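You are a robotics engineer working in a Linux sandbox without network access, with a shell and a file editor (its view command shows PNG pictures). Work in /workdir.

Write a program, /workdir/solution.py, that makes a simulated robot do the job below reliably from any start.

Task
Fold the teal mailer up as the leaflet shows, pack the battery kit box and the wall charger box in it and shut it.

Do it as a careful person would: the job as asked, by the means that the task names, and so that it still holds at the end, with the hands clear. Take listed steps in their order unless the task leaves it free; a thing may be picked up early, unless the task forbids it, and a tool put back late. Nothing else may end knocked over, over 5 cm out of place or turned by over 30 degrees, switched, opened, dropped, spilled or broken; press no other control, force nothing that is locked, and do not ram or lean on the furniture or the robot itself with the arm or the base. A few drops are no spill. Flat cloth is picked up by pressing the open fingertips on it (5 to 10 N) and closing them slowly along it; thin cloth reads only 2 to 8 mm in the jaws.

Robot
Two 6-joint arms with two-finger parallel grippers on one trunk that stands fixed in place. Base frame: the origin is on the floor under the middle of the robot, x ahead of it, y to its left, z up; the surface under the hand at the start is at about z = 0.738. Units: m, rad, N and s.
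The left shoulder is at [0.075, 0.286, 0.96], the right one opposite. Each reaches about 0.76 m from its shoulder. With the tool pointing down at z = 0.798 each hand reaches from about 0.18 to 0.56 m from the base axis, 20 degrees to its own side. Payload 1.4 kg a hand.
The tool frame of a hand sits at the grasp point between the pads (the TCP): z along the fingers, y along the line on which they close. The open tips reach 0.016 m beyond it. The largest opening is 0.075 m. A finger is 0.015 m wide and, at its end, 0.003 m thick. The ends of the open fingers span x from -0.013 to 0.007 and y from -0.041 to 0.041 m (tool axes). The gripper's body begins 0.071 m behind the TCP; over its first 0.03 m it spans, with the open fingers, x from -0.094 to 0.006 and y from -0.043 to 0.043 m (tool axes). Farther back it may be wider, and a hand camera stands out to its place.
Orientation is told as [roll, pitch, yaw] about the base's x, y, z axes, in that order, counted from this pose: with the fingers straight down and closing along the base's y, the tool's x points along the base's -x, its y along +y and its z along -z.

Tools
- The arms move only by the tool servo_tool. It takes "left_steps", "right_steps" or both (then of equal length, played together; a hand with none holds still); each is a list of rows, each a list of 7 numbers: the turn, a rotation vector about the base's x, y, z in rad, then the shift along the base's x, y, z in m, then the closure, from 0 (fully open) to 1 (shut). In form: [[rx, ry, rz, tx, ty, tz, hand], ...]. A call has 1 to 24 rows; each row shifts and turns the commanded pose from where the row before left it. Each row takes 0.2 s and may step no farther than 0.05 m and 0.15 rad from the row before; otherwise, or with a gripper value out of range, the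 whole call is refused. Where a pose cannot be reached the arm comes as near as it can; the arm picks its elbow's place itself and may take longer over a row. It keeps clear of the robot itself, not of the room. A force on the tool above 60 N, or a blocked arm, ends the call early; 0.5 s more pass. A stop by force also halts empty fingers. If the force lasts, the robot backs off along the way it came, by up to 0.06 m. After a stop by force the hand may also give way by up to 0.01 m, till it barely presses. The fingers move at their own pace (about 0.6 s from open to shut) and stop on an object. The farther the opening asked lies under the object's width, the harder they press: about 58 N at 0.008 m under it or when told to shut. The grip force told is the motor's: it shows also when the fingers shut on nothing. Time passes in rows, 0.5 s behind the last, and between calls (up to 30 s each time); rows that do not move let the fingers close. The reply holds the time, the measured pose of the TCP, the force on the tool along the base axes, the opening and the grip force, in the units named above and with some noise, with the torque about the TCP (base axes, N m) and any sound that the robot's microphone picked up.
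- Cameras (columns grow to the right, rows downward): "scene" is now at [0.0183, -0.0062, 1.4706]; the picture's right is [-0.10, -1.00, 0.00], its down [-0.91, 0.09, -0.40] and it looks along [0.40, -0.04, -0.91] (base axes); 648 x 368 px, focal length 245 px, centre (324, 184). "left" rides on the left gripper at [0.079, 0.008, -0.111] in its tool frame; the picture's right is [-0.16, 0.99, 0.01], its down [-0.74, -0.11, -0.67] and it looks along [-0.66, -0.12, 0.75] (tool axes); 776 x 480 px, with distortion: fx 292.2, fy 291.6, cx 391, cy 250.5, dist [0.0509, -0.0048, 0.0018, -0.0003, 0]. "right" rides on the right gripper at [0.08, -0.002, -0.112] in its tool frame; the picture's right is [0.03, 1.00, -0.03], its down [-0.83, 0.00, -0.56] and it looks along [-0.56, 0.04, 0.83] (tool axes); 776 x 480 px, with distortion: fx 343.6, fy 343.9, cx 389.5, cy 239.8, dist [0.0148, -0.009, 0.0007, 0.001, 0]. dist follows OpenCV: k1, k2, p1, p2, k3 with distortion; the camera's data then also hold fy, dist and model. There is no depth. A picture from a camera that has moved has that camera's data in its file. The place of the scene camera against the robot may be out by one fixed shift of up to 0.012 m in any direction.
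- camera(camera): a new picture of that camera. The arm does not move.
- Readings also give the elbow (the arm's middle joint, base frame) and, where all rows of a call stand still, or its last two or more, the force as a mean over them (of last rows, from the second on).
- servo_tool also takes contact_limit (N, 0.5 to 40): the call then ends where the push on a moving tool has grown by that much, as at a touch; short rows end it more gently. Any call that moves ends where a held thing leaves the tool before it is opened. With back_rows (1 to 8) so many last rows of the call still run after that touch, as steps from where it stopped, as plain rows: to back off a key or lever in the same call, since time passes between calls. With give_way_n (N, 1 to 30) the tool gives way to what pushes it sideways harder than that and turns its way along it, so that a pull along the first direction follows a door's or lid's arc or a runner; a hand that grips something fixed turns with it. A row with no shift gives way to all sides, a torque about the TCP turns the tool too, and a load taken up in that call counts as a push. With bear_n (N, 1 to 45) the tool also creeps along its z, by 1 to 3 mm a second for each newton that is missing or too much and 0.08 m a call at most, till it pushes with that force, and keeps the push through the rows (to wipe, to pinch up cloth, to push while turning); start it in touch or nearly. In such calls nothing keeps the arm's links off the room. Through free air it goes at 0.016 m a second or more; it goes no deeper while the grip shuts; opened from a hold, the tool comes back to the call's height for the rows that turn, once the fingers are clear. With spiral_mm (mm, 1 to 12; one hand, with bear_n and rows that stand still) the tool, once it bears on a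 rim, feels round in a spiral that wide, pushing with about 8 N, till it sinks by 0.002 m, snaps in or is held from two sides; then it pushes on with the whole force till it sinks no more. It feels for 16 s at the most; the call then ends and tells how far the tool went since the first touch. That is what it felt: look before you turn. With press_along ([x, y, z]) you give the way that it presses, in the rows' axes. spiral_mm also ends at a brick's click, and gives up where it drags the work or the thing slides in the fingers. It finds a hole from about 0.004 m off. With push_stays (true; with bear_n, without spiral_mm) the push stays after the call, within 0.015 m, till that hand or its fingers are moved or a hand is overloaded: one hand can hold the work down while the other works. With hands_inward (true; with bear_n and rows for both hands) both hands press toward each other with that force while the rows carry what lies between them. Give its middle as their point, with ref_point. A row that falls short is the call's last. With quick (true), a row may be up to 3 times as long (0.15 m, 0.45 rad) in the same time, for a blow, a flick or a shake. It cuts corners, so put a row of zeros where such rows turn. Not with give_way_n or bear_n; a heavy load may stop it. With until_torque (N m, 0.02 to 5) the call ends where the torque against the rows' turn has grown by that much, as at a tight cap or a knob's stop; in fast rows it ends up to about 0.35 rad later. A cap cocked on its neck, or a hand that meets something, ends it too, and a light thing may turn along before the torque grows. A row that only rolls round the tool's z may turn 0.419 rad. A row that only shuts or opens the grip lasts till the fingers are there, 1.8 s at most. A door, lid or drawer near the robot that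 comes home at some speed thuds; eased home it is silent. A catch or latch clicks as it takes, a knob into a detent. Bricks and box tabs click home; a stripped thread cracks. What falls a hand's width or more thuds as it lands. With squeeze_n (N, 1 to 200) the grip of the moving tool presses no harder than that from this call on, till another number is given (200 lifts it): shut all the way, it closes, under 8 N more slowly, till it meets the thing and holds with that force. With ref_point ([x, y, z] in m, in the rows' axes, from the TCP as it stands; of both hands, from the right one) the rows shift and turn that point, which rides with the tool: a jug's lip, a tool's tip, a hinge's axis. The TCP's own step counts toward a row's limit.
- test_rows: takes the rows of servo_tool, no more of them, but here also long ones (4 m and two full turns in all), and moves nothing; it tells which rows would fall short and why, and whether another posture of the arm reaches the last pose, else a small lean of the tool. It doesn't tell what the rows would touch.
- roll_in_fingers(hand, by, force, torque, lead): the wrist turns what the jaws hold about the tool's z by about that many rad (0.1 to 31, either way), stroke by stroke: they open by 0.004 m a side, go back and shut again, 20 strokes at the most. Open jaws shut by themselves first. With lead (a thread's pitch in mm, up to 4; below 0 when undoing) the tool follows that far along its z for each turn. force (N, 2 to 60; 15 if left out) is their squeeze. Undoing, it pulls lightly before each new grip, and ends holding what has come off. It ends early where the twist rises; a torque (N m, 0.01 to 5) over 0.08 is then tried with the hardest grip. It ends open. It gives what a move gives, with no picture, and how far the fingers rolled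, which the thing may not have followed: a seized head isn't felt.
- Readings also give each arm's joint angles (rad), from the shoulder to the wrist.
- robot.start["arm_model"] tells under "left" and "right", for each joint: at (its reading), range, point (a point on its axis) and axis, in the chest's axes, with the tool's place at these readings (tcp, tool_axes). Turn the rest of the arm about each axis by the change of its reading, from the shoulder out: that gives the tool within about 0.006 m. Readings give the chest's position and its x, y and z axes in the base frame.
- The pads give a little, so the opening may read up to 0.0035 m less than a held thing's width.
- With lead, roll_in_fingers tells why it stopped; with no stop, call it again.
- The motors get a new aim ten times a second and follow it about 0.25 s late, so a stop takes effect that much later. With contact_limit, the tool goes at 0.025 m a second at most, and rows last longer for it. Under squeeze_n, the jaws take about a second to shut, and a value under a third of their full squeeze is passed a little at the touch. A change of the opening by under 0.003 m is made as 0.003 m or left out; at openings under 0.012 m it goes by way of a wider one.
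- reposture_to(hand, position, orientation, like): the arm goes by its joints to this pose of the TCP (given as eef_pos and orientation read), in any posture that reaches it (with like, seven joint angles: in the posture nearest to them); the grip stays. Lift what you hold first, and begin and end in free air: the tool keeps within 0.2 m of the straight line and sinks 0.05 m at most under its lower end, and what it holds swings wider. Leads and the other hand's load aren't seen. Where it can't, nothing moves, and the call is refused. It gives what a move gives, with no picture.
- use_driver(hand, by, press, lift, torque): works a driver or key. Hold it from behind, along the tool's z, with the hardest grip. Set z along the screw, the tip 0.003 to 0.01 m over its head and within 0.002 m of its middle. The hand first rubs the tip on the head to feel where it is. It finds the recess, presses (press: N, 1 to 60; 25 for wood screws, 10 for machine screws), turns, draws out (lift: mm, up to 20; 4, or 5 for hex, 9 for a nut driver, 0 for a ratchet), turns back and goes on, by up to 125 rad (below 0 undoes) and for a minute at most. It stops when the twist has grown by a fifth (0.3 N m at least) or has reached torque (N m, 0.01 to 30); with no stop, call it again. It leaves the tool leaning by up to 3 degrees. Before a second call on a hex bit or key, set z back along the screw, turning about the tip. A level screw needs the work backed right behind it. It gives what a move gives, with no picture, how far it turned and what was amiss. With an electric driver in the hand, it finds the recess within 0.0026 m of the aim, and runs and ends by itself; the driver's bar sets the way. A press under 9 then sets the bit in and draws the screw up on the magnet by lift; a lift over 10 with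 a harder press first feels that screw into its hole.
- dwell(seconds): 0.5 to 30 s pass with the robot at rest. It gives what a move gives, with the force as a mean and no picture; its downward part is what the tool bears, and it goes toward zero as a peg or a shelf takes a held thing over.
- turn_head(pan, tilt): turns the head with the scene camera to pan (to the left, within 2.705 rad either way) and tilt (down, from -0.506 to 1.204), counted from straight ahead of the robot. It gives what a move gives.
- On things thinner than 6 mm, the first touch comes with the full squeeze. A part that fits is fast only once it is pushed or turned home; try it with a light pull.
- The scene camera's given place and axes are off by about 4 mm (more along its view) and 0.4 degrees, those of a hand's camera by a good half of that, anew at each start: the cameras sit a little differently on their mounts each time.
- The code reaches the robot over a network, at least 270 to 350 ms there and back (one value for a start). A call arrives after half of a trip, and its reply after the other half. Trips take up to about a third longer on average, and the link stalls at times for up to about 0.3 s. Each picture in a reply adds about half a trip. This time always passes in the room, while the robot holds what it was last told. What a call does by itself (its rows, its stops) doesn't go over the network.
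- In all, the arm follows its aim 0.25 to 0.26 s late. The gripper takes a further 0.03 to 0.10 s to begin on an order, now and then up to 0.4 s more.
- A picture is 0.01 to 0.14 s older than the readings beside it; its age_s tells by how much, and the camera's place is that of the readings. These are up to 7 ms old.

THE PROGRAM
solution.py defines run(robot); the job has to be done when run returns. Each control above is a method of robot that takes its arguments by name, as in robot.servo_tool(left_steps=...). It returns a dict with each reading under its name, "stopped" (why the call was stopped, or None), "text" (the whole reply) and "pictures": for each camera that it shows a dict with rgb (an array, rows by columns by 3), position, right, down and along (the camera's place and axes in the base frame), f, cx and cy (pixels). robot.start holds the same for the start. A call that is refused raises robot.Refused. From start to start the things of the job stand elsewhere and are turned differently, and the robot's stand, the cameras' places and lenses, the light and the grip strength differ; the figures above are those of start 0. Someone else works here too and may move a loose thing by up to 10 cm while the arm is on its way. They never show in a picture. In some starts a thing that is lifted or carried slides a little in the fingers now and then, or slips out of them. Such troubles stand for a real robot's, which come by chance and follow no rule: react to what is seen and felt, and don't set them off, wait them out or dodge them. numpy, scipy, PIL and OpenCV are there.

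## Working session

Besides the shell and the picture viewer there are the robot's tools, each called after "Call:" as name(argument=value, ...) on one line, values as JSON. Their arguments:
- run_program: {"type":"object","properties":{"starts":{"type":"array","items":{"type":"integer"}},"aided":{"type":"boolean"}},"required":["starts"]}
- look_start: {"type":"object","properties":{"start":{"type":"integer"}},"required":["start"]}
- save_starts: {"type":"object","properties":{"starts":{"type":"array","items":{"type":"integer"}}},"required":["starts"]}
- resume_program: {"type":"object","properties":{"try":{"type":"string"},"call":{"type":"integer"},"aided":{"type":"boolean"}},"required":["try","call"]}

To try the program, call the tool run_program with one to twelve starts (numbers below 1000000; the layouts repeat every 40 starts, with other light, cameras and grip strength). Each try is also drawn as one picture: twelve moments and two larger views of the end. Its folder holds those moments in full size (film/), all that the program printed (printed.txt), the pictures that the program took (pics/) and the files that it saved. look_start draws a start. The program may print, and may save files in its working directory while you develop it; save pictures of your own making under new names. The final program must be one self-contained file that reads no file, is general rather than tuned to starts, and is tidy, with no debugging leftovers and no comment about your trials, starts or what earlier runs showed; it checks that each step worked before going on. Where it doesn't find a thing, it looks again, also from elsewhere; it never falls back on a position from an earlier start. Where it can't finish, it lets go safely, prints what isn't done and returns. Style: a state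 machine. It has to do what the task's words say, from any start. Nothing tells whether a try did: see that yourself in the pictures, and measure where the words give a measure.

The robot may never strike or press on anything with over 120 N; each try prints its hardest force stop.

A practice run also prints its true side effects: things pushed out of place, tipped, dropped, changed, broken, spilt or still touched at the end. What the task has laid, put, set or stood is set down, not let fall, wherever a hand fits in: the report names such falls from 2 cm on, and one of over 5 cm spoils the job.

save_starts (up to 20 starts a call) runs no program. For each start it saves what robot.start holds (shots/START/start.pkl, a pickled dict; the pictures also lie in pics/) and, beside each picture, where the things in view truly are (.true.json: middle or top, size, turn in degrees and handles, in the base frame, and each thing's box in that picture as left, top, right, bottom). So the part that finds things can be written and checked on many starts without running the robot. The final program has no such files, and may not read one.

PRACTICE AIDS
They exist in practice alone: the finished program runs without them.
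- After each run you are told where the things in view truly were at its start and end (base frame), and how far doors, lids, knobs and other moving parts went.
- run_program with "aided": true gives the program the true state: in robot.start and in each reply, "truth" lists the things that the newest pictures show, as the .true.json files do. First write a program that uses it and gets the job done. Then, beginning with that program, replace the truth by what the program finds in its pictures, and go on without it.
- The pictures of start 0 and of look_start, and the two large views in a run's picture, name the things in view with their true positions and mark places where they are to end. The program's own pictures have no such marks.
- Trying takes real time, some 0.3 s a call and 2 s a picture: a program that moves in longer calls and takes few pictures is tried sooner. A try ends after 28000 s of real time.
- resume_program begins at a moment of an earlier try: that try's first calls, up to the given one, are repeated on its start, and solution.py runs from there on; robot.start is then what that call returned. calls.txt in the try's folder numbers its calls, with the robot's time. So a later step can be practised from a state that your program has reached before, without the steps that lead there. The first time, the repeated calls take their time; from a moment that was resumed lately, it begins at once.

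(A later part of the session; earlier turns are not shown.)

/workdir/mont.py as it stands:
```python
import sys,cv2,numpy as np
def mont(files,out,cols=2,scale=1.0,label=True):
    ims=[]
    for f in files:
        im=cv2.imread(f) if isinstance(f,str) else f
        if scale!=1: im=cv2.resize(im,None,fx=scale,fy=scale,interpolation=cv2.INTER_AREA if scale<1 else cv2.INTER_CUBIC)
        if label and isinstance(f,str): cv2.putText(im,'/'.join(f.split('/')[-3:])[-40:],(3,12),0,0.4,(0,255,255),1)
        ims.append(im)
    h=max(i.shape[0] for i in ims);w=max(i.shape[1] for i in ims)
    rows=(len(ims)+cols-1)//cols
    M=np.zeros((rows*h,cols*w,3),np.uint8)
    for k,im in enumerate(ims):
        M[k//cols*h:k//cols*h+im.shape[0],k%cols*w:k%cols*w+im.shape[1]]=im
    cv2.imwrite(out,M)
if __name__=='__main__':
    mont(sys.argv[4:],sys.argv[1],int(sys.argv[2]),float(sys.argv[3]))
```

```bash
cd /workdir; mkdir -p src exp; cat > src/kin.py <<'E'
import numpy as np
from scipy.spatial.transform import Rotation as Rot
HANDS=('left','right')
DOWN=np.diag([-1.,1.,-1.])
J6=[0,1,3,4,5,6]
def rotv(v):
    v=np.asarray(v,float);a=np.sqrt(v@v)
    if a<1e-12: return np.eye(3)
    x,y,z=v/a
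    K=np.array([[0,-z,y],[z,0,-x],[-y,x,0]])
    return np.eye(3)+np.sin(a)*K+(1-np.cos(a))*(K@K)
def logr(R): return Rot.from_matrix(R).as_rotvec()
def rot_of(o): return Rot.from_euler('xyz',o).as_matrix()@DOWN
def pose(p=(0,0,0),R=None):
    T=np.eye(4);T[:3,3]=p
    if R is not None: T[:3,:3]=R
    return T
def inv(T): return pose(-T[:3,:3].T@T[:3,3],T[:3,:3].T)
class Kin:
    def __init__(s,start,h):
        m=start['arm_model'][h]
        off=np.array([0,0,0.96])
        s.q0=np.array(m['at'])[J6];s.P=np.array(m['point'])[J6]+off;s.X=np.array(m['axis'])[J6]
        s.X/=np.linalg.norm(s.X,axis=1)[:,None]
        s.lim=np.array(m['range'])[J6]
        s.T0=pose(np.array(m['tcp'])+off,Rot.from_matrix(np.array(m['tool_axes']).T).as_matrix())
    def chain(s,q):
        R=np.eye(3);t=np.zeros(3);P=np.zeros((6,3));X=np.zeros((6,3))
        for j in range(6):
            P[j]=R@s.P[j]+t;X[j]=R@s.X[j]
            R=R@rotv(s.X[j]*(q[j]-s.q0[j]));t=P[j]-R@s.P[j]
        return pose(t,R)@s.T0,P,X
    def fk(s,q): return s.chain(q)[0]
    def jac(s,q):
        T,P,X=s.chain(q);return T,np.vstack([np.cross(X,T[:3,3]-P).T,X.T])
    def ik(s,G,q,n=30):
        q=np.array(q,float)
        for _ in range(n):
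            T,J=s.jac(q)
            e=np.r_[G[:3,3]-T[:3,3],logr(G[:3,:3]@T[:3,:3].T)*0.2];J[3:]*=0.2
            if e@e<1e-11: break
            d=J.T@np.linalg.solve(J@J.T+1e-5*np.eye(6),e)
            q=np.clip(q+d*min(1,0.4/np.abs(d).max()),s.lim[:,0],s.lim[:,1])
        return q,np.sqrt(e@e)
E
cat > exp/e2.py <<'E'
import pickle,time
def run(robot):
    rng=np.random.default_rng(0)
    K={h:Kin(robot.start,h) for h in HANDS}
    qc={h:K[h].q0.copy() for h in HANDS};Tc={h:K[h].fk(qc[h]) for h in HANDS}
    log=[]
    def go(step=0.04,**tg):
        n=1
        for h,G in tg.items():
            n=max(n,int(np.ceil(np.linalg.norm(G[:3,3]-Tc[h][:3,3])/step)),int(np.ceil(np.linalg.norm(logr(G[:3,:3]@Tc[h][:3,:3].T))/0.14)))
        a={}
        for h,G in tg.items():
            a[h+'_steps']=[[*(logr(G[:3,:3]@Tc[h][:3,:3].T)/n),*((G[:3,3]-Tc[h][:3,3])/n),grip[h]]]*n
            Tc[h]=G;qc[h]=K[h].ik(G,qc[h])[0]
        t=time.time();r=robot.servo_tool(**a)
        log.append(dict(qc=dict(qc),r=r,dt=time.time()-t))
        if r['stopped'] or 'reach' in r['text']: print(r['text'])
    def pic(c):
        t=time.time();r=robot.camera(camera=c);log.append(dict(pic=r['pictures'][c],cam=c,truth=r.get('truth'),dt=time.time()-t))
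    grip=dict(left=1,right=1)
    go(left=pose([0.3,0.5,0.98],DOWN),right=pose([0.3,-0.4,0.98],DOWN))
    pic('scene')
    m=[t for t in robot.start['truth'] if t['name']=='teal mailer'][0];c=np.array(m['centre'])
    for h,sg in(('left',1),('right',-1)):
        k=0
        while k<14:
            p=c+rng.uniform([-0.12,-0.2,0.05],[0.12,0.2,0.2])
            G=pose(p,rot_of([rng.uniform(-.5,.5),rng.uniform(-.8,.3),rng.uniform(-1.5,1.5)-sg*0.6]))
            q,e=K[h].ik(G,qc[h])
            ok=e<1e-4
            qq=qc[h]
            for u in np.linspace(0.1,1,10):
                Gi=pose(Tc[h][:3,3]*(1-u)+u*p,rotv(u*logr(G[:3,:3]@Tc[h][:3,:3].T))@Tc[h][:3,:3])
                qq,e=K[h].ik(Gi,qq);ok&=e<1e-4 and (qq>K[h].lim[:,0]+0.15).all() and (qq<K[h].lim[:,1]-0.1).all() and qq[2]>0.6
            cp=G@[0.08,0,-0.11,1];al=G[:3,:3]@[-0.35,0,0.9]
            hit=cp[:3]+al*(c[2]-cp[2])/al[2]
            if not ok or np.linalg.norm(hit-c)>0.2: continue
            k+=1;go(**{h:G});pic(h)
            if k%4==0:
                for i in range(6):
                    go(**{h:K[h].fk(qc[h]+rng.normal(0,0.015,6))})
        go(**{h:pose([0.3,sg*0.5,0.98],DOWN)})
    st={k:v for k,v in robot.start.items() if k!='pictures'}
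    pickle.dump((st,log),open('log.pkl','wb'))
E
cat src/kin.py exp/e2.py > solution.py
```

```text
(no output)
```

Call:
run_program(starts=[4,25], aided=true)

```text
start 4: the program ran to its end; ended at 147 s after 96 calls; force stops 0; side effects: none; picture: runs/005_start4/film.png
truly, at the start (base frame, m): teal mailer middle [0.393, 0.126, 0.741], turned -85.0 degrees; battery kit box middle [0.324, -0.21, 0.748], turned 74.0 degrees; teal mailer inside top [0.397, 0.127, 0.743], turned -85.0 degrees; wall charger box middle [0.576, -0.09, 0.752], turned 21.0 degrees; teal mailer front wall middle [0.293, 0.117, 0.741], turned to 0.0 degrees (shut 90.0, open 0.0); teal mailer right front ear middle [0.306, -0.017, 0.741], turned to -0.0 degrees (shut 90.0, open 0.0); teal mailer right inner wall middle [0.413, -0.091, 0.741], turned to 0.0 degrees (shut 90.0, open 0.0); teal mailer left front ear middle [0.281, 0.251, 0.741], turned to -0.0 degrees (shut 90.0, open 0.0); teal mailer right wall top middle [0.41, -0.054, 0.741], turned to 0.0 degrees (shut 90.0, open 0.0); teal mailer right outer wall middle [0.406, -0.016, 0.741], turned to 0.0 degrees (shut 90.0, open 0.0); teal mailer left outer wall middle [0.38, 0.269, 0.741], turned to 0.0 degrees (shut 90.0, open 0.0); teal mailer left wall top middle [0.376, 0.306, 0.741], turned to 0.0 degrees (shut 90.0, open 0.0); camera module middle [0.481, -0.26, 0.758], turned -94.0 degrees; teal mailer left inner wall middle [0.373, 0.343, 0.741], turned to 0.0 degrees (shut 90.0, open 0.0); teal mailer back wall middle [0.494, 0.135, 0.741], turned to -0.0 degrees (shut 90.0, open 0.0); camera module middle [0.477, -0.311, 0.758], turned -94.0 degrees
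truly, at the end (base frame, m): teal mailer middle [0.393, 0.126, 0.741], turned -85.0 degrees; battery kit box middle [0.324, -0.21, 0.748], turned 74.0 degrees; teal mailer inside top [0.397, 0.127, 0.743], turned -85.0 degrees; wall charger box middle [0.576, -0.09, 0.752], turned 21.0 degrees; yellow cloth middle [0.33, 0.689, 0.758], its own corners [[0.411, 0.714, 0.746], [0.37, 0.645, 0.742], [0.249, 0.655, 0.741], [0.274, 0.794, 0.742]], 29% lying open; lens ring middle [0.469, -0.425, 0.755], turned -94.0 degrees; teal mailer left inner wall middle [0.373, 0.343, 0.741], turned to 0.0 degrees (shut 90.0, open 0.0); lens ring middle [0.473, -0.374, 0.755], turned -94.0 degrees; teal mailer left wall top middle [0.376, 0.306, 0.741], turned to 0.0 degrees (shut 90.0, open 0.0); loudspeaker middle [0.521, -0.432, 0.757], turned -94.0 degrees; sim reader middle [0.525, -0.376, 0.757], turned -94.0 degrees; camera module middle [0.477, -0.311, 0.758], turned -94.0 degrees; teal mailer left outer wall middle [0.38, 0.269, 0.741], turned to 0.0 degrees (shut 90.0, open 0.0); teal mailer left front ear middle [0.281, 0.251, 0.741], turned to -0.0 degrees (shut 90.0, open 0.0); parts carrier middle [0.539, -0.353, 0.748], turned -94.0 degrees; vibration motor middle [0.529, -0.317, 0.757], turned -94.0 degrees
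truly, parts that move: teal mailer front wall turns from 90 (shut) to 0 (open) degrees: 0 at the start, 0 to 0 on the way, 0 at the end; teal mailer right front ear turns from 90 (shut) to 0 (open) degrees: -0 at the start, -0 to -0 on the way, -0 at the end; teal mailer right inner wall turns from 90 (shut) to 0 (open) degrees: 0 at the start, 0 to 0 on the way, 0 at the end; teal mailer left front ear turns from 90 (shut) to 0 (open) degrees: -0 at the start, -0 to -0 on the way, -0 at the end; teal mailer right wall top turns from 90 (shut) to 0 (open) degrees: 0 at the start, 0 to 0 on the way, 0 at the end; teal mailer right outer wall turns from 90 (shut) to 0 (open) degrees: 0 at the start, 0 to 0 on the way, 0 at the end; teal mailer left outer wall turns from 90 (shut) to 0 (open) degrees: 0 at the start, 0 to 0 on the way, 0 at the end; teal mailer left wall top turns from 90 (shut) to 0 (open) degrees: 0 at the start, 0 to 0 on the way, 0 at the end

start 25: the program ran to its end; ended at 147 s after 96 calls; force stops 0; side effects: none; picture: runs/005_start25/film.png
truly, at the start (base frame, m): teal mailer middle [0.388, 0.061, 0.741], turned -97.0 degrees; battery kit box middle [0.363, -0.287, 0.749], turned -110.0 degrees; teal mailer inside top [0.392, 0.06, 0.743], turned -97.0 degrees; wall charger box middle [0.474, -0.202, 0.752], turned 157.0 degrees; lens ring middle [0.42, -0.539, 0.756], turned -116.0 degrees; teal mailer left inner wall middle [0.413, 0.278, 0.741], turned to 0.0 degrees (shut 90.0, open 0.0); yellow cloth middle [0.5, 0.51, 0.758], its own corners [[0.584, 0.517, 0.746], [0.528, 0.459, 0.742], [0.413, 0.496, 0.741], [0.47, 0.626, 0.743]], 29% lying open; camera module middle [0.446, -0.486, 0.758], turned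 -116.0 degrees; teal mailer left front ear middle [0.304, 0.207, 0.741], turned to -0.0 degrees (shut 90.0, open 0.0); teal mailer left wall top middle [0.409, 0.241, 0.741], turned to 0.0 degrees (shut 90.0, open 0.0); camera module middle [0.466, -0.443, 0.758], turned -116.0 degrees; loudspeaker middle [0.444, -0.607, 0.757], turned -116.0 degrees; sim reader middle [0.467, -0.559, 0.758], turned -116.0 degrees; teal mailer left outer wall middle [0.404, 0.203, 0.741], turned to 0.0 degrees (shut 90.0, open 0.0); vibration motor middle [0.491, -0.51, 0.757], turned -116.0 degrees; parts carrier middle [0.487, -0.545, 0.748], turned -116.0 degrees
truly, at the end (base frame, m): teal mailer middle [0.388, 0.061, 0.741], turned -97.0 degrees; battery kit box middle [0.363, -0.287, 0.749], turned -110.0 degrees; teal mailer inside top [0.392, 0.06, 0.743], turned -97.0 degrees; wall charger box middle [0.474, -0.202, 0.752], turned 157.0 degrees; lens ring middle [0.42, -0.539, 0.756], turned -116.0 degrees; lens ring middle [0.4, -0.581, 0.756], turned -116.0 degrees; camera module middle [0.446, -0.486, 0.758], turned -116.0 degrees; camera module middle [0.466, -0.443, 0.758], turned -116.0 degrees; sim reader middle [0.467, -0.559, 0.758], turned -116.0 degrees; loudspeaker middle [0.444, -0.607, 0.757], turned -116.0 degrees; yellow cloth middle [0.5, 0.51, 0.758], its own corners [[0.584, 0.517, 0.746], [0.528, 0.459, 0.742], [0.413, 0.496, 0.741], [0.47, 0.626, 0.743]], 29% lying open; vibration motor middle [0.491, -0.51, 0.757], turned -116.0 degrees; parts carrier middle [0.487, -0.545, 0.748], turned -116.0 degrees; earpiece middle [0.512, -0.465, 0.758], turned -116.0 degrees; phone battery pack middle [0.531, -0.584, 0.758], turned -116.0 degrees; charging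 coil middle [0.5, -0.65, 0.755], turned -116.0 degrees
truly, parts that move: teal mailer left inner wall turns from 90 (shut) to 0 (open) degrees: 0 at the start, 0 to 0 on the way, 0 at the end; teal mailer left front ear turns from 90 (shut) to 0 (open) degrees: -0 at the start, -0 to -0 on the way, -0 at the end; teal mailer left wall top turns from 90 (shut) to 0 (open) degrees: 0 at the start, 0 to 0 on the way, 0 at the end; teal mailer left outer wall turns from 90 (shut) to 0 (open) degrees: 0 at the start, 0 to 0 on the way, 0 at the end; teal mailer right inner wall turns from 90 (shut) to 0 (open) degrees: 0 at the start, 0 to 0 on the way, 0 at the end; teal mailer right outer wall turns from 90 (shut) to 0 (open) degrees: 0 at the start, 0 to 0 on the way, 0 at the end; teal mailer right back ear turns from 90 (shut) to 0 (open) degrees: 0 at the start, 0 to 0 on the way, 0 at the end; teal mailer right wall top turns from 90 (shut) to 0 (open) degrees: 0 at the start, 0 to 0 on the way, 0 at the end
time_s: 41.7
left_eef_pos: [0.2925, 0.0619, 0.802]
left_orientation: [0.185, -0.44, 0.091]
left_force: [-1.2, 2.4, 0.9]
left_moment: [-0.02, 0.09, -0.03]
left_width: 0.0
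left_finger_force: 37.5
left_joint angles: [0.923, 0.454, 0.0, 2.018, 0.595, 2.04, 1.037]
left_elbow: [0.1419, 0.1919, 1.197]
left hand out of reach, approached as far as the arm can: row 5 (row 5: the arm would meet the robot's body; short by 0.019 m and 0.035 rad)
right_eef_pos: [0.2996, -0.401, 0.9842]
right_orientation: [0.0, -0.007, 0.009]
right_force: [-0.5, -0.1, 0.1]
right_moment: [0.01, -0.01, 0.01]
right_width: 0.0
right_finger_force: 38.7
right_joint angles: [-0.34, 0.103, 0.0, 1.698, 1.333, 1.569, -0.351]
right_elbow: [0.1048, -0.316, 1.2231]
left joints allow a turn about the tool's z of: [3.316, -0.873]
chest position: [-0.0001, 0.0002, 0.9599]
chest axes: [[1.0, 0.0, 0.0], [0.0, 1.0, 0.0], [0.0, 0.0, 1.0]]
head pan, tilt: [-0.311, 1.201]
```

```bash
cd /workdir; ls runs runs/*start4; df -h . | tail -1
```

```text
runs:
002_start1
004_start2
005_start25
005_start4

runs/005_start4:
calls.txt
film
film.png
log.pkl
pics
printed.txt
solution.py
/dev/vda        252G  1.7G   80G   2% /
```

```bash
cd /workdir; python3 - <<'E'
import pickle,numpy as np
exec(open('src/kin.py').read())
np.set_printoptions(precision=1,suppress=True,linewidth=170)
st,log=pickle.load(open('runs/005_start4/log.pkl','rb'))
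print('pic dt',np.mean([l['dt'] for l in log if 'pic' in l]),'mv dt',np.mean([l['dt'] for l in log if 'r' in l]),sum(l['dt'] for l in log))
for h in HANDS:
    K=Kin(st,h);prev=K.q0
    for l in log:
        if 'r' in l and np.abs(l['qc'][h]-prev).max()>1e-6:
            q=np.array(l['r'][h+'_joint angles'])[J6]
            if h=='left': print(h[0],np.round((l['qc'][h]-prev)*1000).astype(int),(q-l['qc'][h])*1000,(np.array(l['r'][h+'_eef_pos'])-K.fk(l['qc'][h])[:3,3])*1000,l['r'][h+'_force'])
            prev=l['qc'][h]
E
```

```text
pic dt 1.0516464381382382 mv dt 1.1598650555112469 108.20870542526245
l [-1074   159   -74   -81   -12 -1065] [  0.6 -16.7  14.3   3.8  14.3  27.6] [-5.3 -1.9  2. ] [-2.2, -1.9, -0.9]
l [ 1048   368   354 -1118  -300  1770] [ -4.9 -19.6  18.1  29.6  -5.5 -39.1] [-9.   6.   1.2] [-2.7, 1.5, 1.1]
l [  -84  -569   454    66   315 -2923] [  4.5  24.8 -22.9  29.4   6.3  43.3] [-2.4  0.8 -5.2] [1.6, -0.8, -0.4]
l [  79  450 -334  165 -360 2054] [  0.2  -8.5 -16.7  26.8  18.2 -39.1] [3.3 3.4 4.2] [-0.6, 0.2, 2.1]
l [ 174  107 -299   52  415 -839] [ -4.2  -9.1  -1.7  23.8 -20.9  35.1] [-5.   0.   2.7] [-2.1, 1.2, 0.7]
l [-10  -2  12  22 -19  23] [ -0.4  -8.1 -13.5  -5.6   2.9  -8.6] [ 6.6 -3.6  7.1] [0.7, 0.1, 0.6]
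l [20 12  4 -5 22 29] [ -9.6 -18.8 -14.5  -0.9 -16.9 -17. ] [ 7.8 -2.9 10.2] [-0.7, 0.4, 2.1]
l [ 27  20   5 -18   0  10] [ -3.6 -12.6 -17.8  10.2 -11.9  -6.9] [ 4.9 -3.4  8.6] [-0.3, 0.1, 1.7]
l [-19   6   6  10 -18 -10] [ -0.3 -12.5 -22.3   1.8   3.9   3.1] [ 8.5 -5.2 10.5] [-0.4, 0.4, 0.7]
l [ -7 -18  26  -7   5  -4] [  1.3   5.1 -17.4   9.2   1.    4.9] [ 2.6 -2.7  2.4] [0.3, 0.0, 0.9]
l [ 24  20  10 -33   1  10] [ -8.5 -16.7 -17.9  19.3   0.2  -5.3] [ 6.2 -0.4 10.3] [-1.0, 0.2, 0.6]
l [-744 -424  255  266  -32 1267] [ -0.4  29.8 -10.  -20.1  13.  -23.2] [ 4.3  3.6 -7.1] [1.6, 1.5, -0.4]
l [  503   606 -1111   466   101  -130] [  0.6 -20.9   4.  -50.4 -19.6  23.9] [10.2 -9.4 10.1] [-4.4, 2.8, -1.1]
l [ -429 -1241  1504  -452  -341 -1994] [ 11.   13.6 -18.6 -22.3  33.4  63.4] [6.8 2.2 4. ] [2.9, -0.4, 0.7]
l [  548  1534 -1663   321    12  1431] [ -5.4  -9.5 -17.  -36.6  16.1 -32.3] [16.3 -1.1  7.8] [-2.9, 2.6, -0.9]
l [-15 -16   4   5  20   0] [  2.   12.1 -25.    7.   -2.7  -6.1] [ 1.9 -2.5  0.8] [-2.0, 1.1, 0.4]
l [ 16  21  17 -36  18   5] [ -8.6  -8.9 -36.4  25.5 -14.1  -9.2] [ 5.5  0.2 13.8] [0.8, -0.4, 1.7]
l [  6   6   6   5  -5 -29] [ -6.  -13.4 -20.1  11.7  -6.8  16.4] [ 4.7 -1.2 11.8] [0.3, 0.5, 1.7]
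l [ -2 -12  16  -4   1 -13] [ -3.3  -1.4 -34.3  14.   -8.   15.1] [ 5.1 -2.8  9.6] [-1.7, 0.5, 1.0]
l [ -8   0 -22   5  -2 -18] [  1.3  -2.2 -17.   11.5  -6.4  12.9] [ 0.6 -3.   5.7] [-4.9, 2.0, -0.4]
l [-36   8  -4  -8  -4  27] [  0.3  -8.9 -16.6  17.5  -2.9 -10.3] [ 0.8 -0.6  8.3] [-0.3, 0.5, 0.9]
l [  -76  -747  1290 -1003    12 -1034] [  5.9  31.9 -19.7  38.4  22.9  40.2] [ -5.5   2.8 -12.5] [2.3, -0.3, 0.4]
l [  278   597 -1030   930   250    57] [  1.4 -12.5  -3.9 -69.2 -23.7 -10.3] [ 13.  -16.4   8.1] [-3.7, 2.4, -0.4]
l [ -705 -1112  1420  -717  -314   464] [ 10.8  22.7 -28.   20.3  33.   -4. ] [3.7 2.7 0.1] [2.3, 0.3, 0.8]
l [ 207  329 -615  467 -109  782] [ -2.3  -2.7   5.5 -27.9  20.  -32.5] [ 6.3  4.1 -0.9] [-2.4, -0.1, -1.1]
l [ -7   2 -19  -7  21   2] [ 0.9 -4.2  4.9 -1.8 -3.6 -5.5] [-1.2 -1.1  0.3] [-2.8, -0.3, -0.2]
l [ 35 -12   9  -3   8   0] [ -3.8   7.6  -3.8   0.1 -11.1  -3.4] [ 0.6 -0.8 -1.2] [0.0, 0.3, 0.1]
l [ -8 -13  46  -1 -30 -10] [  0.6  19.6 -12.8   1.3  16.1   6.3] [ 3.6  1.2 -4.1] [3.5, -0.5, 0.7]
l [10 -8 20 15 -2 -7] [ -3.5  27.1 -17.2 -12.8  14.4  11.4] [ 8.2  1.7 -4.2] [2.3, -0.7, 0.2]
l [-15 -10 -22  18  24 -19] [ 5.5 31.6  4.9 -9.8 -7.4 15.2] [ -0.9  -3.3 -11.2] [-0.3, 0.2, -1.9]
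l [-18 -27 -14 -47 -17  19] [ 4.3 22.2 14.3 14.8  9.7 -6.2] [ -7.1   1.4 -13.1] [0.1, 0.4, -1.8]
l [ -126   161   469  -668   177 -1277] [  3.5  -3.1 -23.1  32.4 -12.3  32.1] [ 1.  -4.5  3.6] [0.3, -0.3, 2.0]
l [  238   540 -1196  1218   313  -567] [ -6.3  -7.5  -8.  -15.2 -21.8  21.2] [ 4.9 -2.6  4. ] [-4.7, 1.6, -0.1]
l [-904 -578  402   94 -163  923] [ 4.6 29.3 -1.7 -6.2 16.3 -7.4] [ 1.4  2.6 -8.2] [-0.6, 0.1, -1.9]
```

```bash
cd /workdir; python3 mont.py tmp/m.png 5 0.42 $(ls runs/005_start4/pics/*.png | tail -29 | head -25)
```

```text
(no output)
```

View /workdir/tmp/m.png

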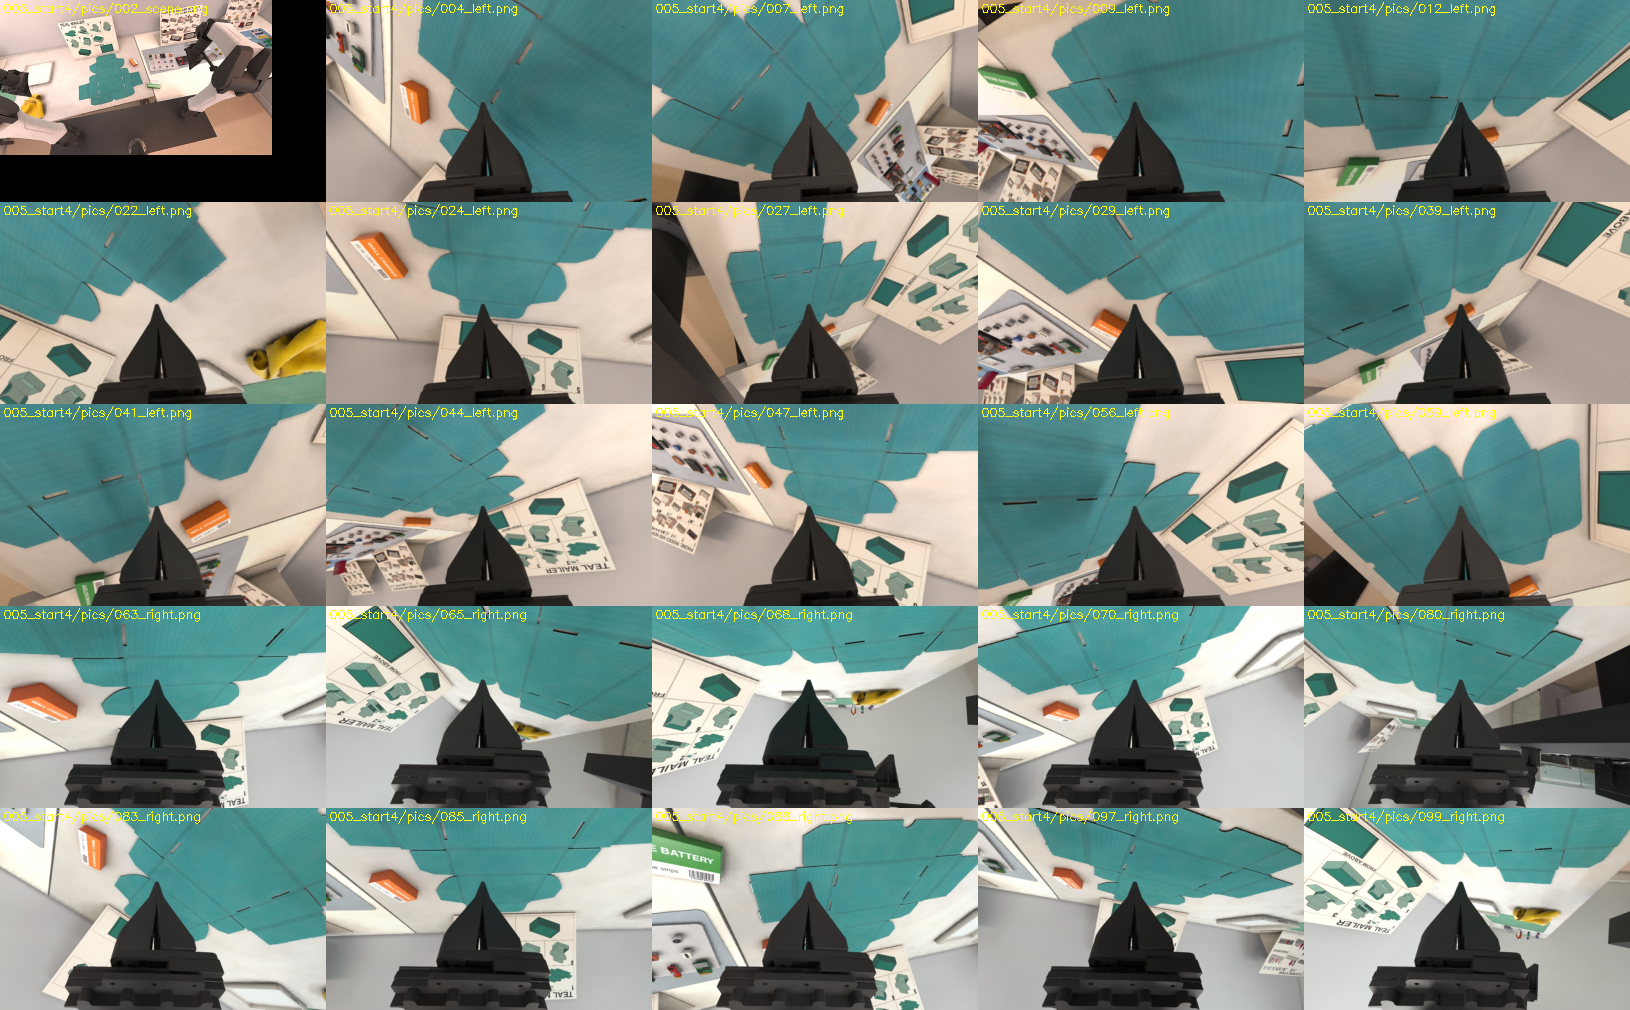

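```bash
cd /workdir; cat > src/vis0.py <<'E'
import cv2
from scipy.optimize import least_squares
class Cam:
    def __init__(s,pic):
        s.rgb=pic['rgb'];s.f=np.array([pic['f'],pic.get('fy',pic['f'])]);s.c=np.array([pic['cx'],pic['cy']])-0.5
        s.dist=np.array(pic.get('dist',[0]*5),float)
        s.T=pose(pic['position'],Rot.from_matrix(np.array([pic['right'],pic['down'],pic['along']]).T).as_matrix())
        s.h,s.w=s.rgb.shape[:2]
        a=cv2.GaussianBlur(s.rgb.astype(np.float32),(0,0),0.8)
        s.img=a
        s.teal=((a[...,1]+a[...,2])/2-a[...,0]-0.5*np.abs(a[...,1]-a[...,2]))
    def proj(s,P,T=None):
        T=s.T if T is None else T
        Q=(P-T[:3,3])@T[:3,:3];z=np.maximum(Q[...,2],1e-3)
        x=Q[...,0]/z;y=Q[...,1]/z;r=np.minimum(x*x+y*y,3.5);k1,k2,p1,p2,k3=s.dist
        g=1+r*(k1+r*(k2+r*k3))
        return np.stack([x*g+2*p1*x*y+p2*(r+2*x*x),y*g+p1*(r+2*y*y)+2*p2*x*y],-1)*s.f+s.c
def sample(img,uv):
    return cv2.remap(img,uv[...,0].astype(np.float32),uv[...,1].astype(np.float32),cv2.INTER_LINEAR,borderMode=cv2.BORDER_REPLICATE)
E
cat > t1.py <<'E'
import pickle,json
exec(open('src/kin.py').read());exec(open('src/vis0.py').read())
st,log=pickle.load(open('runs/005_start4/log.pkl','rb'))
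def boxT(truth):
    T={t['name']:t for t in truth};c=np.array(T['teal mailer']['centre']);a=np.array(T['teal mailer left inner wall']['centre'])-c
    return pose(c,rotv([0,0,np.arctan2(a[1],a[0])-np.pi/2]))
B=boxT(st['truth'])
c=Cam([l for l in log if 'pic' in l][0]['pic'])
X,Y=np.meshgrid(np.arange(350,-160,-0.5),np.arange(280,-280,-0.5),indexing='ij')
P=np.stack([X/1000,Y/1000,0*X+0.0015],-1)@B[:3,:3].T+B[:3,3]
im=cv2.remap(c.rgb,*c.proj(P).astype(np.float32).transpose(2,0,1),cv2.INTER_CUBIC)[...,::-1].copy()
for v in range(-250,351,50):
    cv2.line(im,(0,(350-v)*2),(2000,(350-v)*2),(0,0,255),1);cv2.putText(im,str(v),(0,(350-v)*2),0,0.4,(0,0,255))
    cv2.line(im,((280-v)*2,0),((280-v)*2,2000),(0,0,255),1);cv2.putText(im,str(v),((280-v)*2,12),0,0.4,(0,0,255))
cv2.imwrite('tmp/m.png',im)
E
python3 t1.py
```

```text
(no output)
```

View /workdir/tmp/m.png

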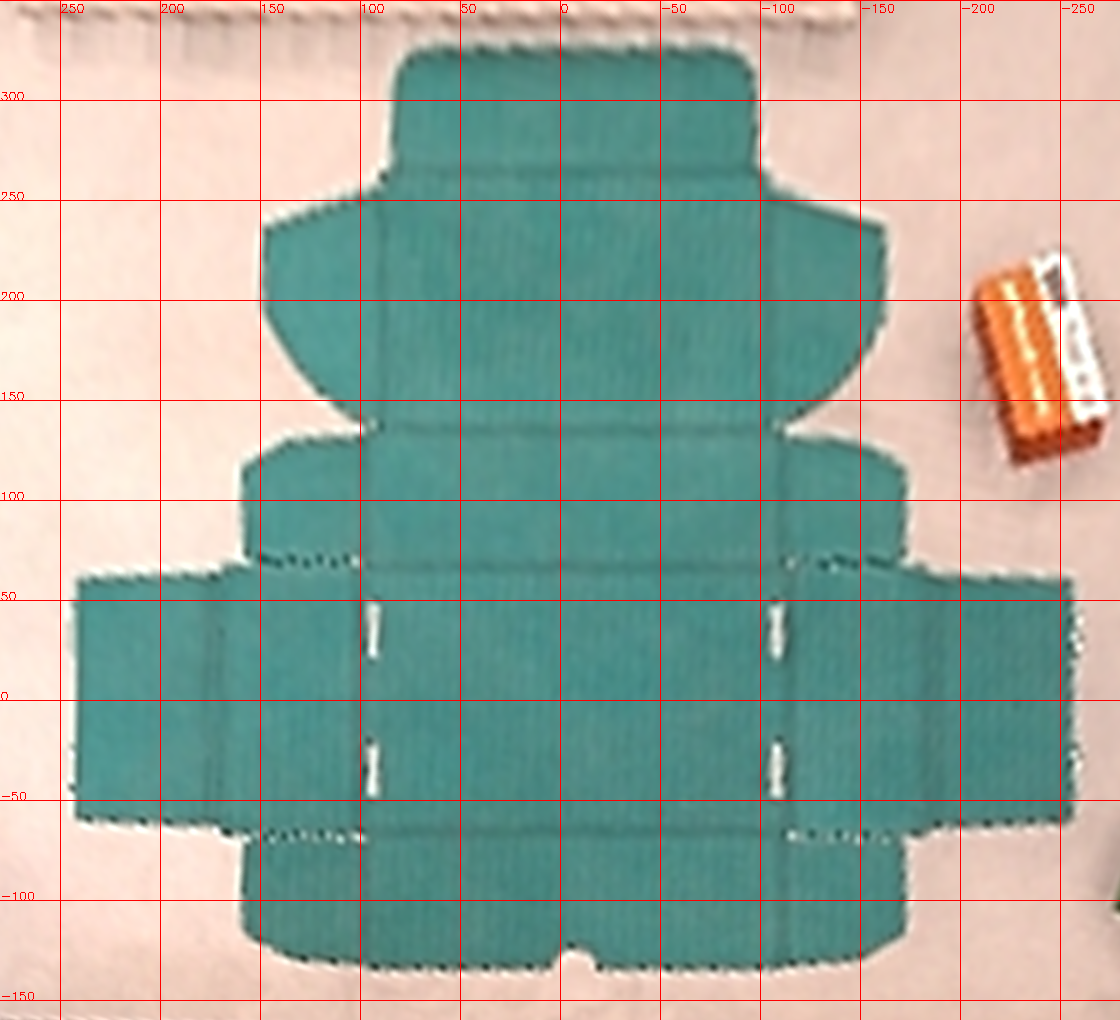

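```bash
cd /workdir; cat > t2.py <<'E'
import pickle,json
exec(open('src/kin.py').read());exec(open('src/vis0.py').read())
np.set_printoptions(precision=1,suppress=True,linewidth=170)
half=[(-135.3,11),(-135.3,104),None,(-134,106),(-130,141),(-118,166),(-70,166),None,(-66.4,168),(-66.4,177),None,(-63,184),(-60,249.5),(60,249.5),(63,184),None,(70,166),(118,166),(130,141),(133,115),None,(142,104),(150,118),(170,140),(195,155),(236,156),(255,99),None,(267,91),(315,89),(328,76),(328,0)]
def edges(half,step=4):
    P=[];N=[]
    for a,b in zip(half,half[1:]):
        if a is None or b is None: continue
        a=np.array(a,float);b=np.array(b,float);L=np.linalg.norm(b-a);d=(b-a)/L
        for u in (np.arange(int(L/step))+0.5)/int(L/step):
            for s in(1,-1):
                p=a+u*(b-a);P.append([p[0],s*p[1],1.5]);N.append([-d[1],s*d[0],0])
    return np.array(P)/1000,np.array(N)
P,N=edges(half)
def boxT(truth):
    T={t['name']:t for t in truth};c=np.array(T['teal mailer']['centre']);a=np.array(T['teal mailer left inner wall']['centre'])-c
    return pose(c,rotv([0,0,np.arctan2(a[1],a[0])-np.pi/2]))
def fit(c,T0):
    x=np.zeros(6);tl=c.teal/(c.img.sum(2)/3+20);lum=c.img.mean(2)
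    for rng in(70,40,20,10,5,4):
        T=T0@pose(x[:3],rotv(x[3:]))
        u=c.proj(P,T);t=c.proj(P+np.cross(N,[0,0,1])*1e-3,T)-u;t/=np.linalg.norm(t,axis=1)[:,None]+1e-9
        n=np.c_[-t[:,1],t[:,0]];n*=np.sign(((c.proj(P+N*1e-3,T)-u)*n).sum(1))[:,None]
        s=np.arange(-rng-4,rng+4.1,0.5);uv=u[:,None]+s[None,:,None]*n[:,None]
        v=sample(c.teal,uv);ins=(uv>2).all(2)&(uv<[c.w-3,c.h-3]).all(2);L=sample(lum,uv);tt=sample(tl,uv)
        g=(v[:,7:-9]-v[:,9:-7])*ins[:,:-16]*ins[:,16:]*(L[:,16:]>0.8*L[:,:-16])*(tt[:,:-16]>0.2)*(tt[:,16:]<0.15)
        k=(g*np.exp(-0.5*(s[8:-8]/rng)**2)).argmax(1);ok=(g[np.arange(len(k)),k]>5)&(((P-T[:3,3])@T[:3,2])>0.03)
        m=u+s[8:-8][k][:,None]*n
        def res(x):
            r=((c.proj(P[ok],T0@pose(x[:3],rotv(x[3:])))-m[ok])*n[ok]).sum(1);sc=rng/6
            return np.r_[np.sign(r)*np.sqrt(np.log1p((r/sc)**2)),x/np.r_[[0.02]*3,[0.1]*3]]
        o=least_squares(res,x);x=o.x
    cov=np.linalg.inv(o.jac.T@o.jac)
    return T0@pose(x[:3],rotv(x[3:])),ok.sum(),np.median(np.abs(o.fun[:-6])) if ok.any() else 9,cov
if __name__=='__main__':
  X,Y=np.meshgrid(np.arange(340,-145,-0.33333),np.arange(260,-20,-0.33333),indexing='ij')
  G=np.stack([X/1000,Y/1000,0*X+0.0015],-1);acc=0;W=1e-9;out={}
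  for run in['005_start4','005_start25']:
    st,log=pickle.load(open(f'runs/{run}/log.pkl','rb'));B=boxT(st['truth'])
    for i,l in enumerate(log):
        if 'pic' in l and l['cam']!='scene':
            c=Cam(l['pic']);T0=inv(B)@c.T;T,n,e,cov=fit(c,T0);h=l['cam'];r=log[i-1]['r']
            E=pose(r[h+'_eef_pos'],rot_of(r[h+'_orientation']));D=B@T@inv(c.T)
            if run[-1]=='4':print(h,n,round(e,2),((D@E)[:3,3]-E[:3,3])*1000,np.degrees(logr(D[:3,:3])),np.degrees(E[:3,:3].T@logr(D[:3,:3])),np.sqrt(np.diag(cov))[:3]*1000)
            if n>100 and e<0.7:
                out.setdefault((run,h),[]).append(dict(q=np.array(r[h+'_joint angles'])[J6],qc=log[i-1]['qc'][h],E=E,C=c.T,Ct=B@T,cov=cov,st=st))
                for sg in(1,-1):
                    Q=G*[1,sg,1];uv=c.proj(Q,T);im=sample(c.rgb.astype(np.float32),uv);d=Q-T[:3,3];dd=np.linalg.norm(d,axis=2)
                    w=(uv>2).all(2)*(uv<[c.w-3,c.h-3]).all(2)*(d@T[:3,2]>0.02)*(d[...,2]/dd)**6/dd**3*((uv[...,1]<170)|(np.abs(uv[...,0]-375)>(uv[...,1]-150)*0.9))
                    acc=acc+im*w[...,None];W=W+w
  pickle.dump(out,open('tmp/cal.pkl','wb'))
  im=(acc/W[...,None]).astype(np.uint8)[...,::-1].copy()
  for v in range(-250,351,10):
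    for w in range(-20,261,10): cv2.circle(im,((260-w)*3,(340-v)*3),1 if v%50 or w%50 else 2,(0,0,255),-1)
    if v%50==0: cv2.putText(im,str(v),(0,(340-v)*3),0,0.4,(0,0,255));cv2.putText(im,str(v),((260-v)*3,12),0,0.4,(0,0,255))
  cv2.imwrite('tmp/m.png',im)
E
python3 t2.py
```

```text
left 99 0.52 [-5.2 -1.3  8.1] [-1.5 -2.6 -1.3] [ 2.6 -0.5  1.9] [1.1 1.1 0.7]
left 207 0.63 [-1.9 -8.7  7.3] [-2.  -3.3 -1.3] [-4.  -0.6  0.8] [0.4 0.3 0.1]
left 127 0.66 [-1.9 -4.1  3.7] [-1.9 -3.3 -1. ] [ 1.2 -3.1  2.1] [0.8 0.7 0.6]
left 180 0.37 [-1.8 -4.3  2.3] [-2.5 -2.4 -0.8] [-0.9 -3.4  0.4] [0.8 0.4 0.2]
left 173 0.55 [0.5 1.6 1.2] [-1.9 -3.9 -1.2] [ 4.3 -1.   0.7] [0.4 1.  0.3]
left 202 0.67 [-2.5 -4.4 -0.2] [-2.6 -2.7 -0.8] [ 3.4 -1.9  0.1] [1.1 0.4 0.2]
left 341 0.65 [ 1.2 -4.3  7.8] [-0.8 -4.5 -1.1] [-3.7 -2.4  1.4] [0.3 0.3 0.2]
left 162 0.56 [ 4.5  1.4 -2.4] [-2.1 -2.5 -0.1] [ 0.8 -3.2  0.5] [0.4 0.5 0.2]
left 185 0.59 [-3.  -3.7  8.7] [-1.7 -3.3 -1.2] [-2.4 -2.8  1.4] [1.  0.5 0.4]
left 136 0.68 [-3.5 -6.7 -0.9] [-3.1 -1.9 -1. ] [-2.  -3.2  0.4] [0.5 0.5 0.2]
left 258 0.37 [-0.2 -2.9  8.2] [-0.5 -4.2 -1.1] [-0.8 -4.   1.4] [0.5 0.6 0.5]
left 235 0.64 [-1.4 -0.9  3.6] [-1.6 -4.  -1. ] [ 2.2 -3.4  1.9] [1.2 0.4 0.2]
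left 248 0.24 [ 0.3 -3.7  8.4] [-1.2 -4.1 -1.2] [-2.4 -3.5  1.3] [0.1 0.3 0.3]
left 298 0.82 [-1.3 -4.9 -2. ] [-2.8 -3.5 -0.3] [-4.  -1.9 -0.2] [0.3 0.2 0.1]
right 177 0.59 [ 0.5 -2.2  1.9] [ 0.8 -0.4 -0.8] [-0.4 -0.6  0.9] [0.7 0.3 0.3]
right 228 0.1 [-1.7 -0.9  4.8] [ 0.6 -0.1  0.1] [ 0.1 -0.6  0.1] [1.2 0.6 0.7]
right 178 0.51 [-1.  -5.7  3. ] [ 0.3 -0.2 -0.4] [ 0.4 -0.4  0.2] [1.  0.4 0.4]
right 252 0.63 [-0.  -2.2  0.4] [ 0.8 -0.2 -0.5] [-0.5 -0.3  0.7] [0.5 0.3 0.2]
right 234 0.05 [1.7 1.7 6.9] [ 0.3 -0.3 -0.4] [ 0.5 -0.2  0.2] [0.4 0.2 0.2]
right 194 0.6 [-0.4  2.2 -1.8] [ 1.1 -0.7 -1.1] [-0.2 -0.9  1.5] [0.7 1.2 0.4]
right 207 0.6 [-0.7 -0.2 -1.1] [ 0.6 -0.4 -0.8] [-0.2 -0.5  0.9] [0.9 0.3 0.2]
right 280 0.61 [0.3 0.8 2.6] [ 0.6 -0.7 -0.9] [-0.4 -0.9  0.8] [0.3 0.2 0.2]
right 360 0.63 [-2.3  1.   1.3] [ 0.9 -0.1 -0.5] [-0.3 -0.4  0.9] [0.3 0.2 0.1]
right 212 0.19 [-4.  -1.   4.1] [ 0.6 -0.2 -0.3] [ 0.2 -0.5  0.3] [1.4 0.6 0.4]
right 294 0.64 [ 1.9 -0.   1.2] [ 0.5 -0.5 -0.8] [ 0.  -0.8  0.7] [0.2 0.2 0.1]
right 284 0.61 [-2.9  4.7  0.8] [ 0.9 -0.4 -1. ] [ 0.5 -0.7  1.1] [0.3 0.3 0.3]
right 209 0.61 [-0.5 -3.7  0.4] [ 0.5 -0.6 -0.8] [-0.8 -0.4  0.6] [0.4 0.2 0.1]
right 271 0.15 [-3.3  4.3  5.3] [ 0.4 -0.4 -0.6] [ 0.6 -0.4  0.4] [0.5 0.4 0.2]
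```

View /workdir/tmp/m.png

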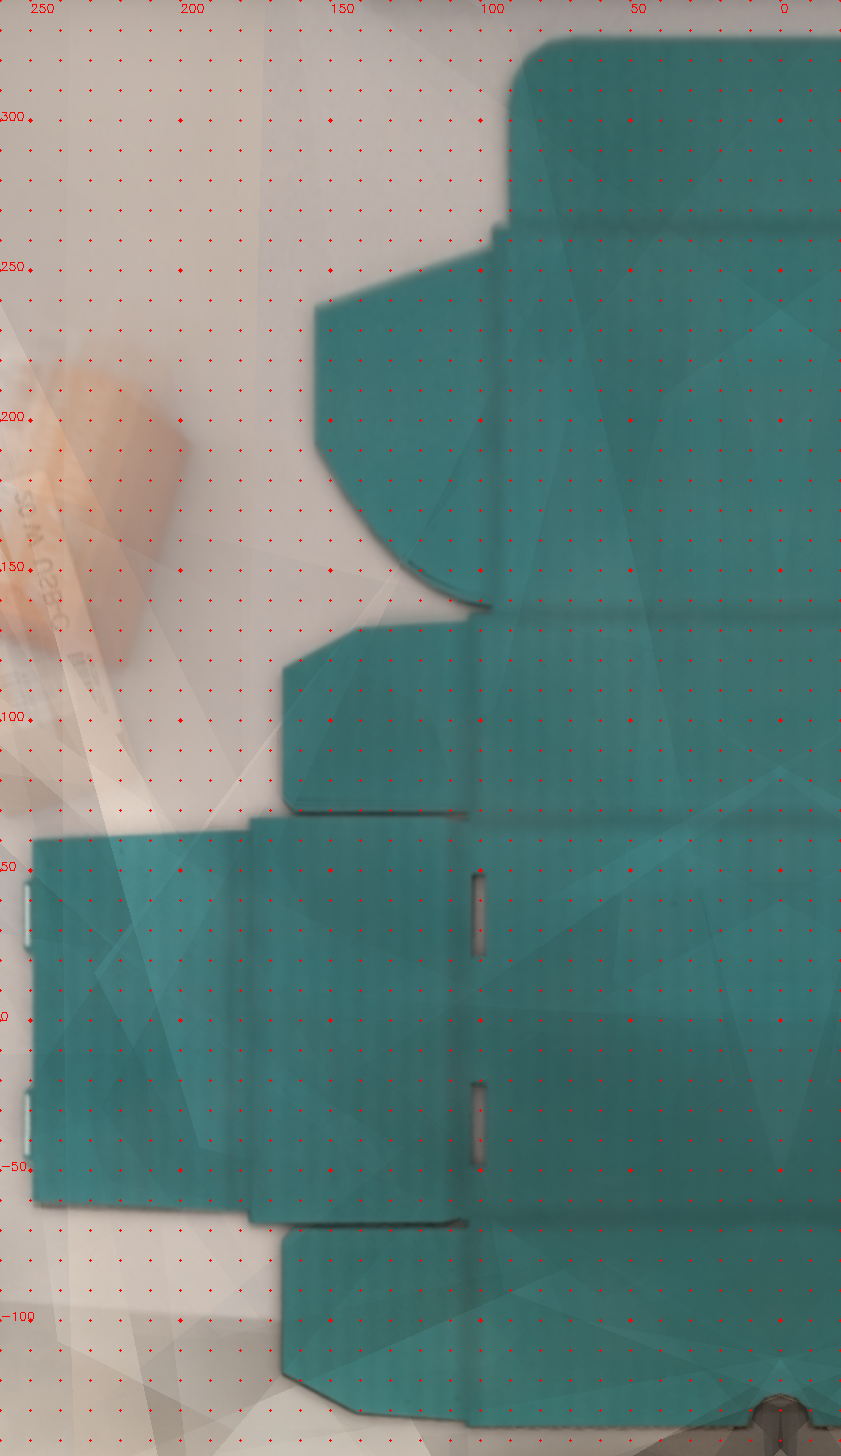

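```bash
cd /workdir; python3 - <<'E'
s=open('t2.py').read()
import re
s=re.sub(r"half=\[.*\]\n","half=[(-135.5,11),(-135.5,104),None,(-133.3,106),(-131,141),(-117.7,165.7),(-73,165.7),None,(-67.5,168),(-67.5,177),None,(-63.5,178),(-60.5,249),(60.5,249),(63.5,178),None,(73,165.7),(117.7,165.7),(131,141),(132.7,115),None,(140,107),(145,117),(152,127),(163,137),(176,146.5),(192,155),(238,155),(257,96),None,(267,90.5),(306,90.5),(314,89),(321,84.5),(326,78),(327.5,70),(327.5,0)]\n",s,1)
s=s.replace("if run[-1]=='4':","if 0:")
open('t2.py','w').write(s)
E
python3 t2.py; cat > t3.py <<'E'
import pickle
exec(open('src/kin.py').read());exec(open('src/vis0.py').read())
np.set_printoptions(precision=1,suppress=True,linewidth=190)
D=pickle.load(open('tmp/cal.pkl','rb'))
def grav(K,q):
    T,P,X=K.chain(q)
    ms=[(1,1.5,(P[1]+P[2])/2),(2,1.0,(P[2]+P[3])/2),(3,0.45,P[4]),(4,0.4,P[5]),(5,0.75,(T@[-0.035,0,-0.09,1])[:3])]
    return np.array([sum(m*9.81*(np.cross(c-P[j],[0,0,-1])@X[j]) for k,m,c in ms if k>=j) for j in range(6)])
for key,L in D.items():
    K=Kin(L[0]['st'],key[1]);print(key,len(L))
    for l in L: l['q']=K.ik(l['E'],l['q'])[0];l['g']=grav(K,l['q'])
    for name,use in(('off',[0]),('off+cam',[0,1]),('+base',[0,1,4]),('+sag',[0,1,2,4]),('+back',[0,1,2,3,4]),('+err',[0,1,2,4,5])):
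        def res(x,raw=False):
            p=np.zeros((6,6));p[use]=x.reshape(-1,6);o=[]
            for l in L:
                E=pose(p[4,:3],rotv(p[4,3:]))@K.fk(l['q']+p[0]+p[2]*l['g']+p[3]*np.tanh(l['g']/0.05)+p[5]*(l['qc']-l['q']))
                M=inv(l['E'])@l['C']@pose(p[1,:3],rotv(p[1,3:]))
                d=inv(E@M)@l['Ct'];e=np.r_[d[:3,3],logr(d[:3,:3])]
                o.append(np.r_[((l['Ct']@inv(M))[:3,3]-E[:3,3]),e[3:]]*1000 if raw else np.linalg.solve(np.linalg.cholesky(l['cov']+np.diag([0.0003**2]*3+[0.001**2]*3)),e))
            return np.array(o) if raw else np.r_[np.ravel(o),p[0]/0.05,p[1]/np.r_[[.003]*3,[.005]*3],p[2]/0.02,p[3]/0.01,p[4]/[.0005,.0005,.0005,1e-4,1e-4,.002],p[5]/0.5]
        x=least_squares(res,np.zeros(6*len(use))).x
        print(' ',name,res(x,True).std(0),np.round(x*1000,1) if name in('+sag',) else '')
E
python3 t3.py
```

```text
('005_start4', 'left') 13
  off [2.9 3.1 5.4 5.7 5.8 4.9] 
  off+cam [3.7 3.5 3.2 7.1 6.9 6.2] 
  +base [2.1 2.5 1.2 4.9 5.5 3.8] 
  +sag [1.9 2.2 1.  4.5 5.4 3.5] [ 11.9 -50.8  30.4 -73.2 -25.5 -28.4  -0.8  -0.4   1.7   1.3   8.4  -9.7  -0.    2.7   0.1   7.6  30.4 -53.1  -4.   -1.3   0.2   0.2  -0.3  17.9]
  +back [1.9 2.2 1.  4.1 5.4 3.2] 
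  +err [1.5 1.6 0.7 4.2 4.8 4. ] 
('005_start4', 'right') 14
  off [1.7 2.7 2.1 2.9 2.9 3.8] 
  off+cam [1.1 1.9 1.9 3.  2.9 4. ] 
  +base [1.1 1.3 1.7 2.8 3.3 2.6] 
  +sag [1.  1.3 1.7 1.8 3.3 2.7] [  4.3   0.5   2.  -29.   -3.2   6.6  -1.3   4.8  -0.3  -1.3  -1.2  -1.3  -0.   -0.    1.5   6.1   4.8   3.6  -2.7   1.3  -0.6  -0.2  -0.2 -11.6]
  +back [1.  1.3 1.7 1.8 3.3 2.7] 
  +err [0.8 1.  1.7 2.1 3.3 2.5] 
('005_start25', 'left') 13
  off [2.2 4.8 2.9 5.4 5.2 5.9] 
  off+cam [1.9 2.9 2.8 5.3 5.  5.7] 
  +base [1.7 1.5 1.5 4.  5.1 4.9] 
  +sag [1.5 1.5 1.1 3.2 3.1 4.3] [  8.4 -33.2  47.8 -68.7  -7.1  44.2   2.8   0.5   7.1   1.6  -4.4  -8.   -0.    2.   -3.5  11.8  17.4  54.5  -3.3  -1.3   0.    0.1  -0.2  14.5]
  +back [1.5 1.5 1.1 3.4 3.4 4.1] 
  +err [1.3 1.7 1.  3.4 3.5 3.5] 
('005_start25', 'right') 14
  off [1.2 3.  2.1 5.1 4.5 4.4] 
  off+cam [1.  2.5 2.1 4.9 4.2 4. ] 
  +base [1.1 1.6 1.5 5.  3.3 2.9] 
  +sag [1.  1.5 1.5 3.3 3.3 2.1] [-16.4   8.5 -27.1  33.3   7.2   0.2  -0.6  -2.2   2.4  -1.3  -4.9   0.1  -0.    0.2   4.2   6.7   8.6  46.4   2.7   0.4  -0.2  -0.1  -0.   13.4]
  +back [1.  1.5 1.5 2.8 3.2 2.3] 
  +err [0.8 1.2 1.5 3.3 3.4 1.4] <stdin>:3: DeprecationWarning: 'count' is passed as positional argument
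```

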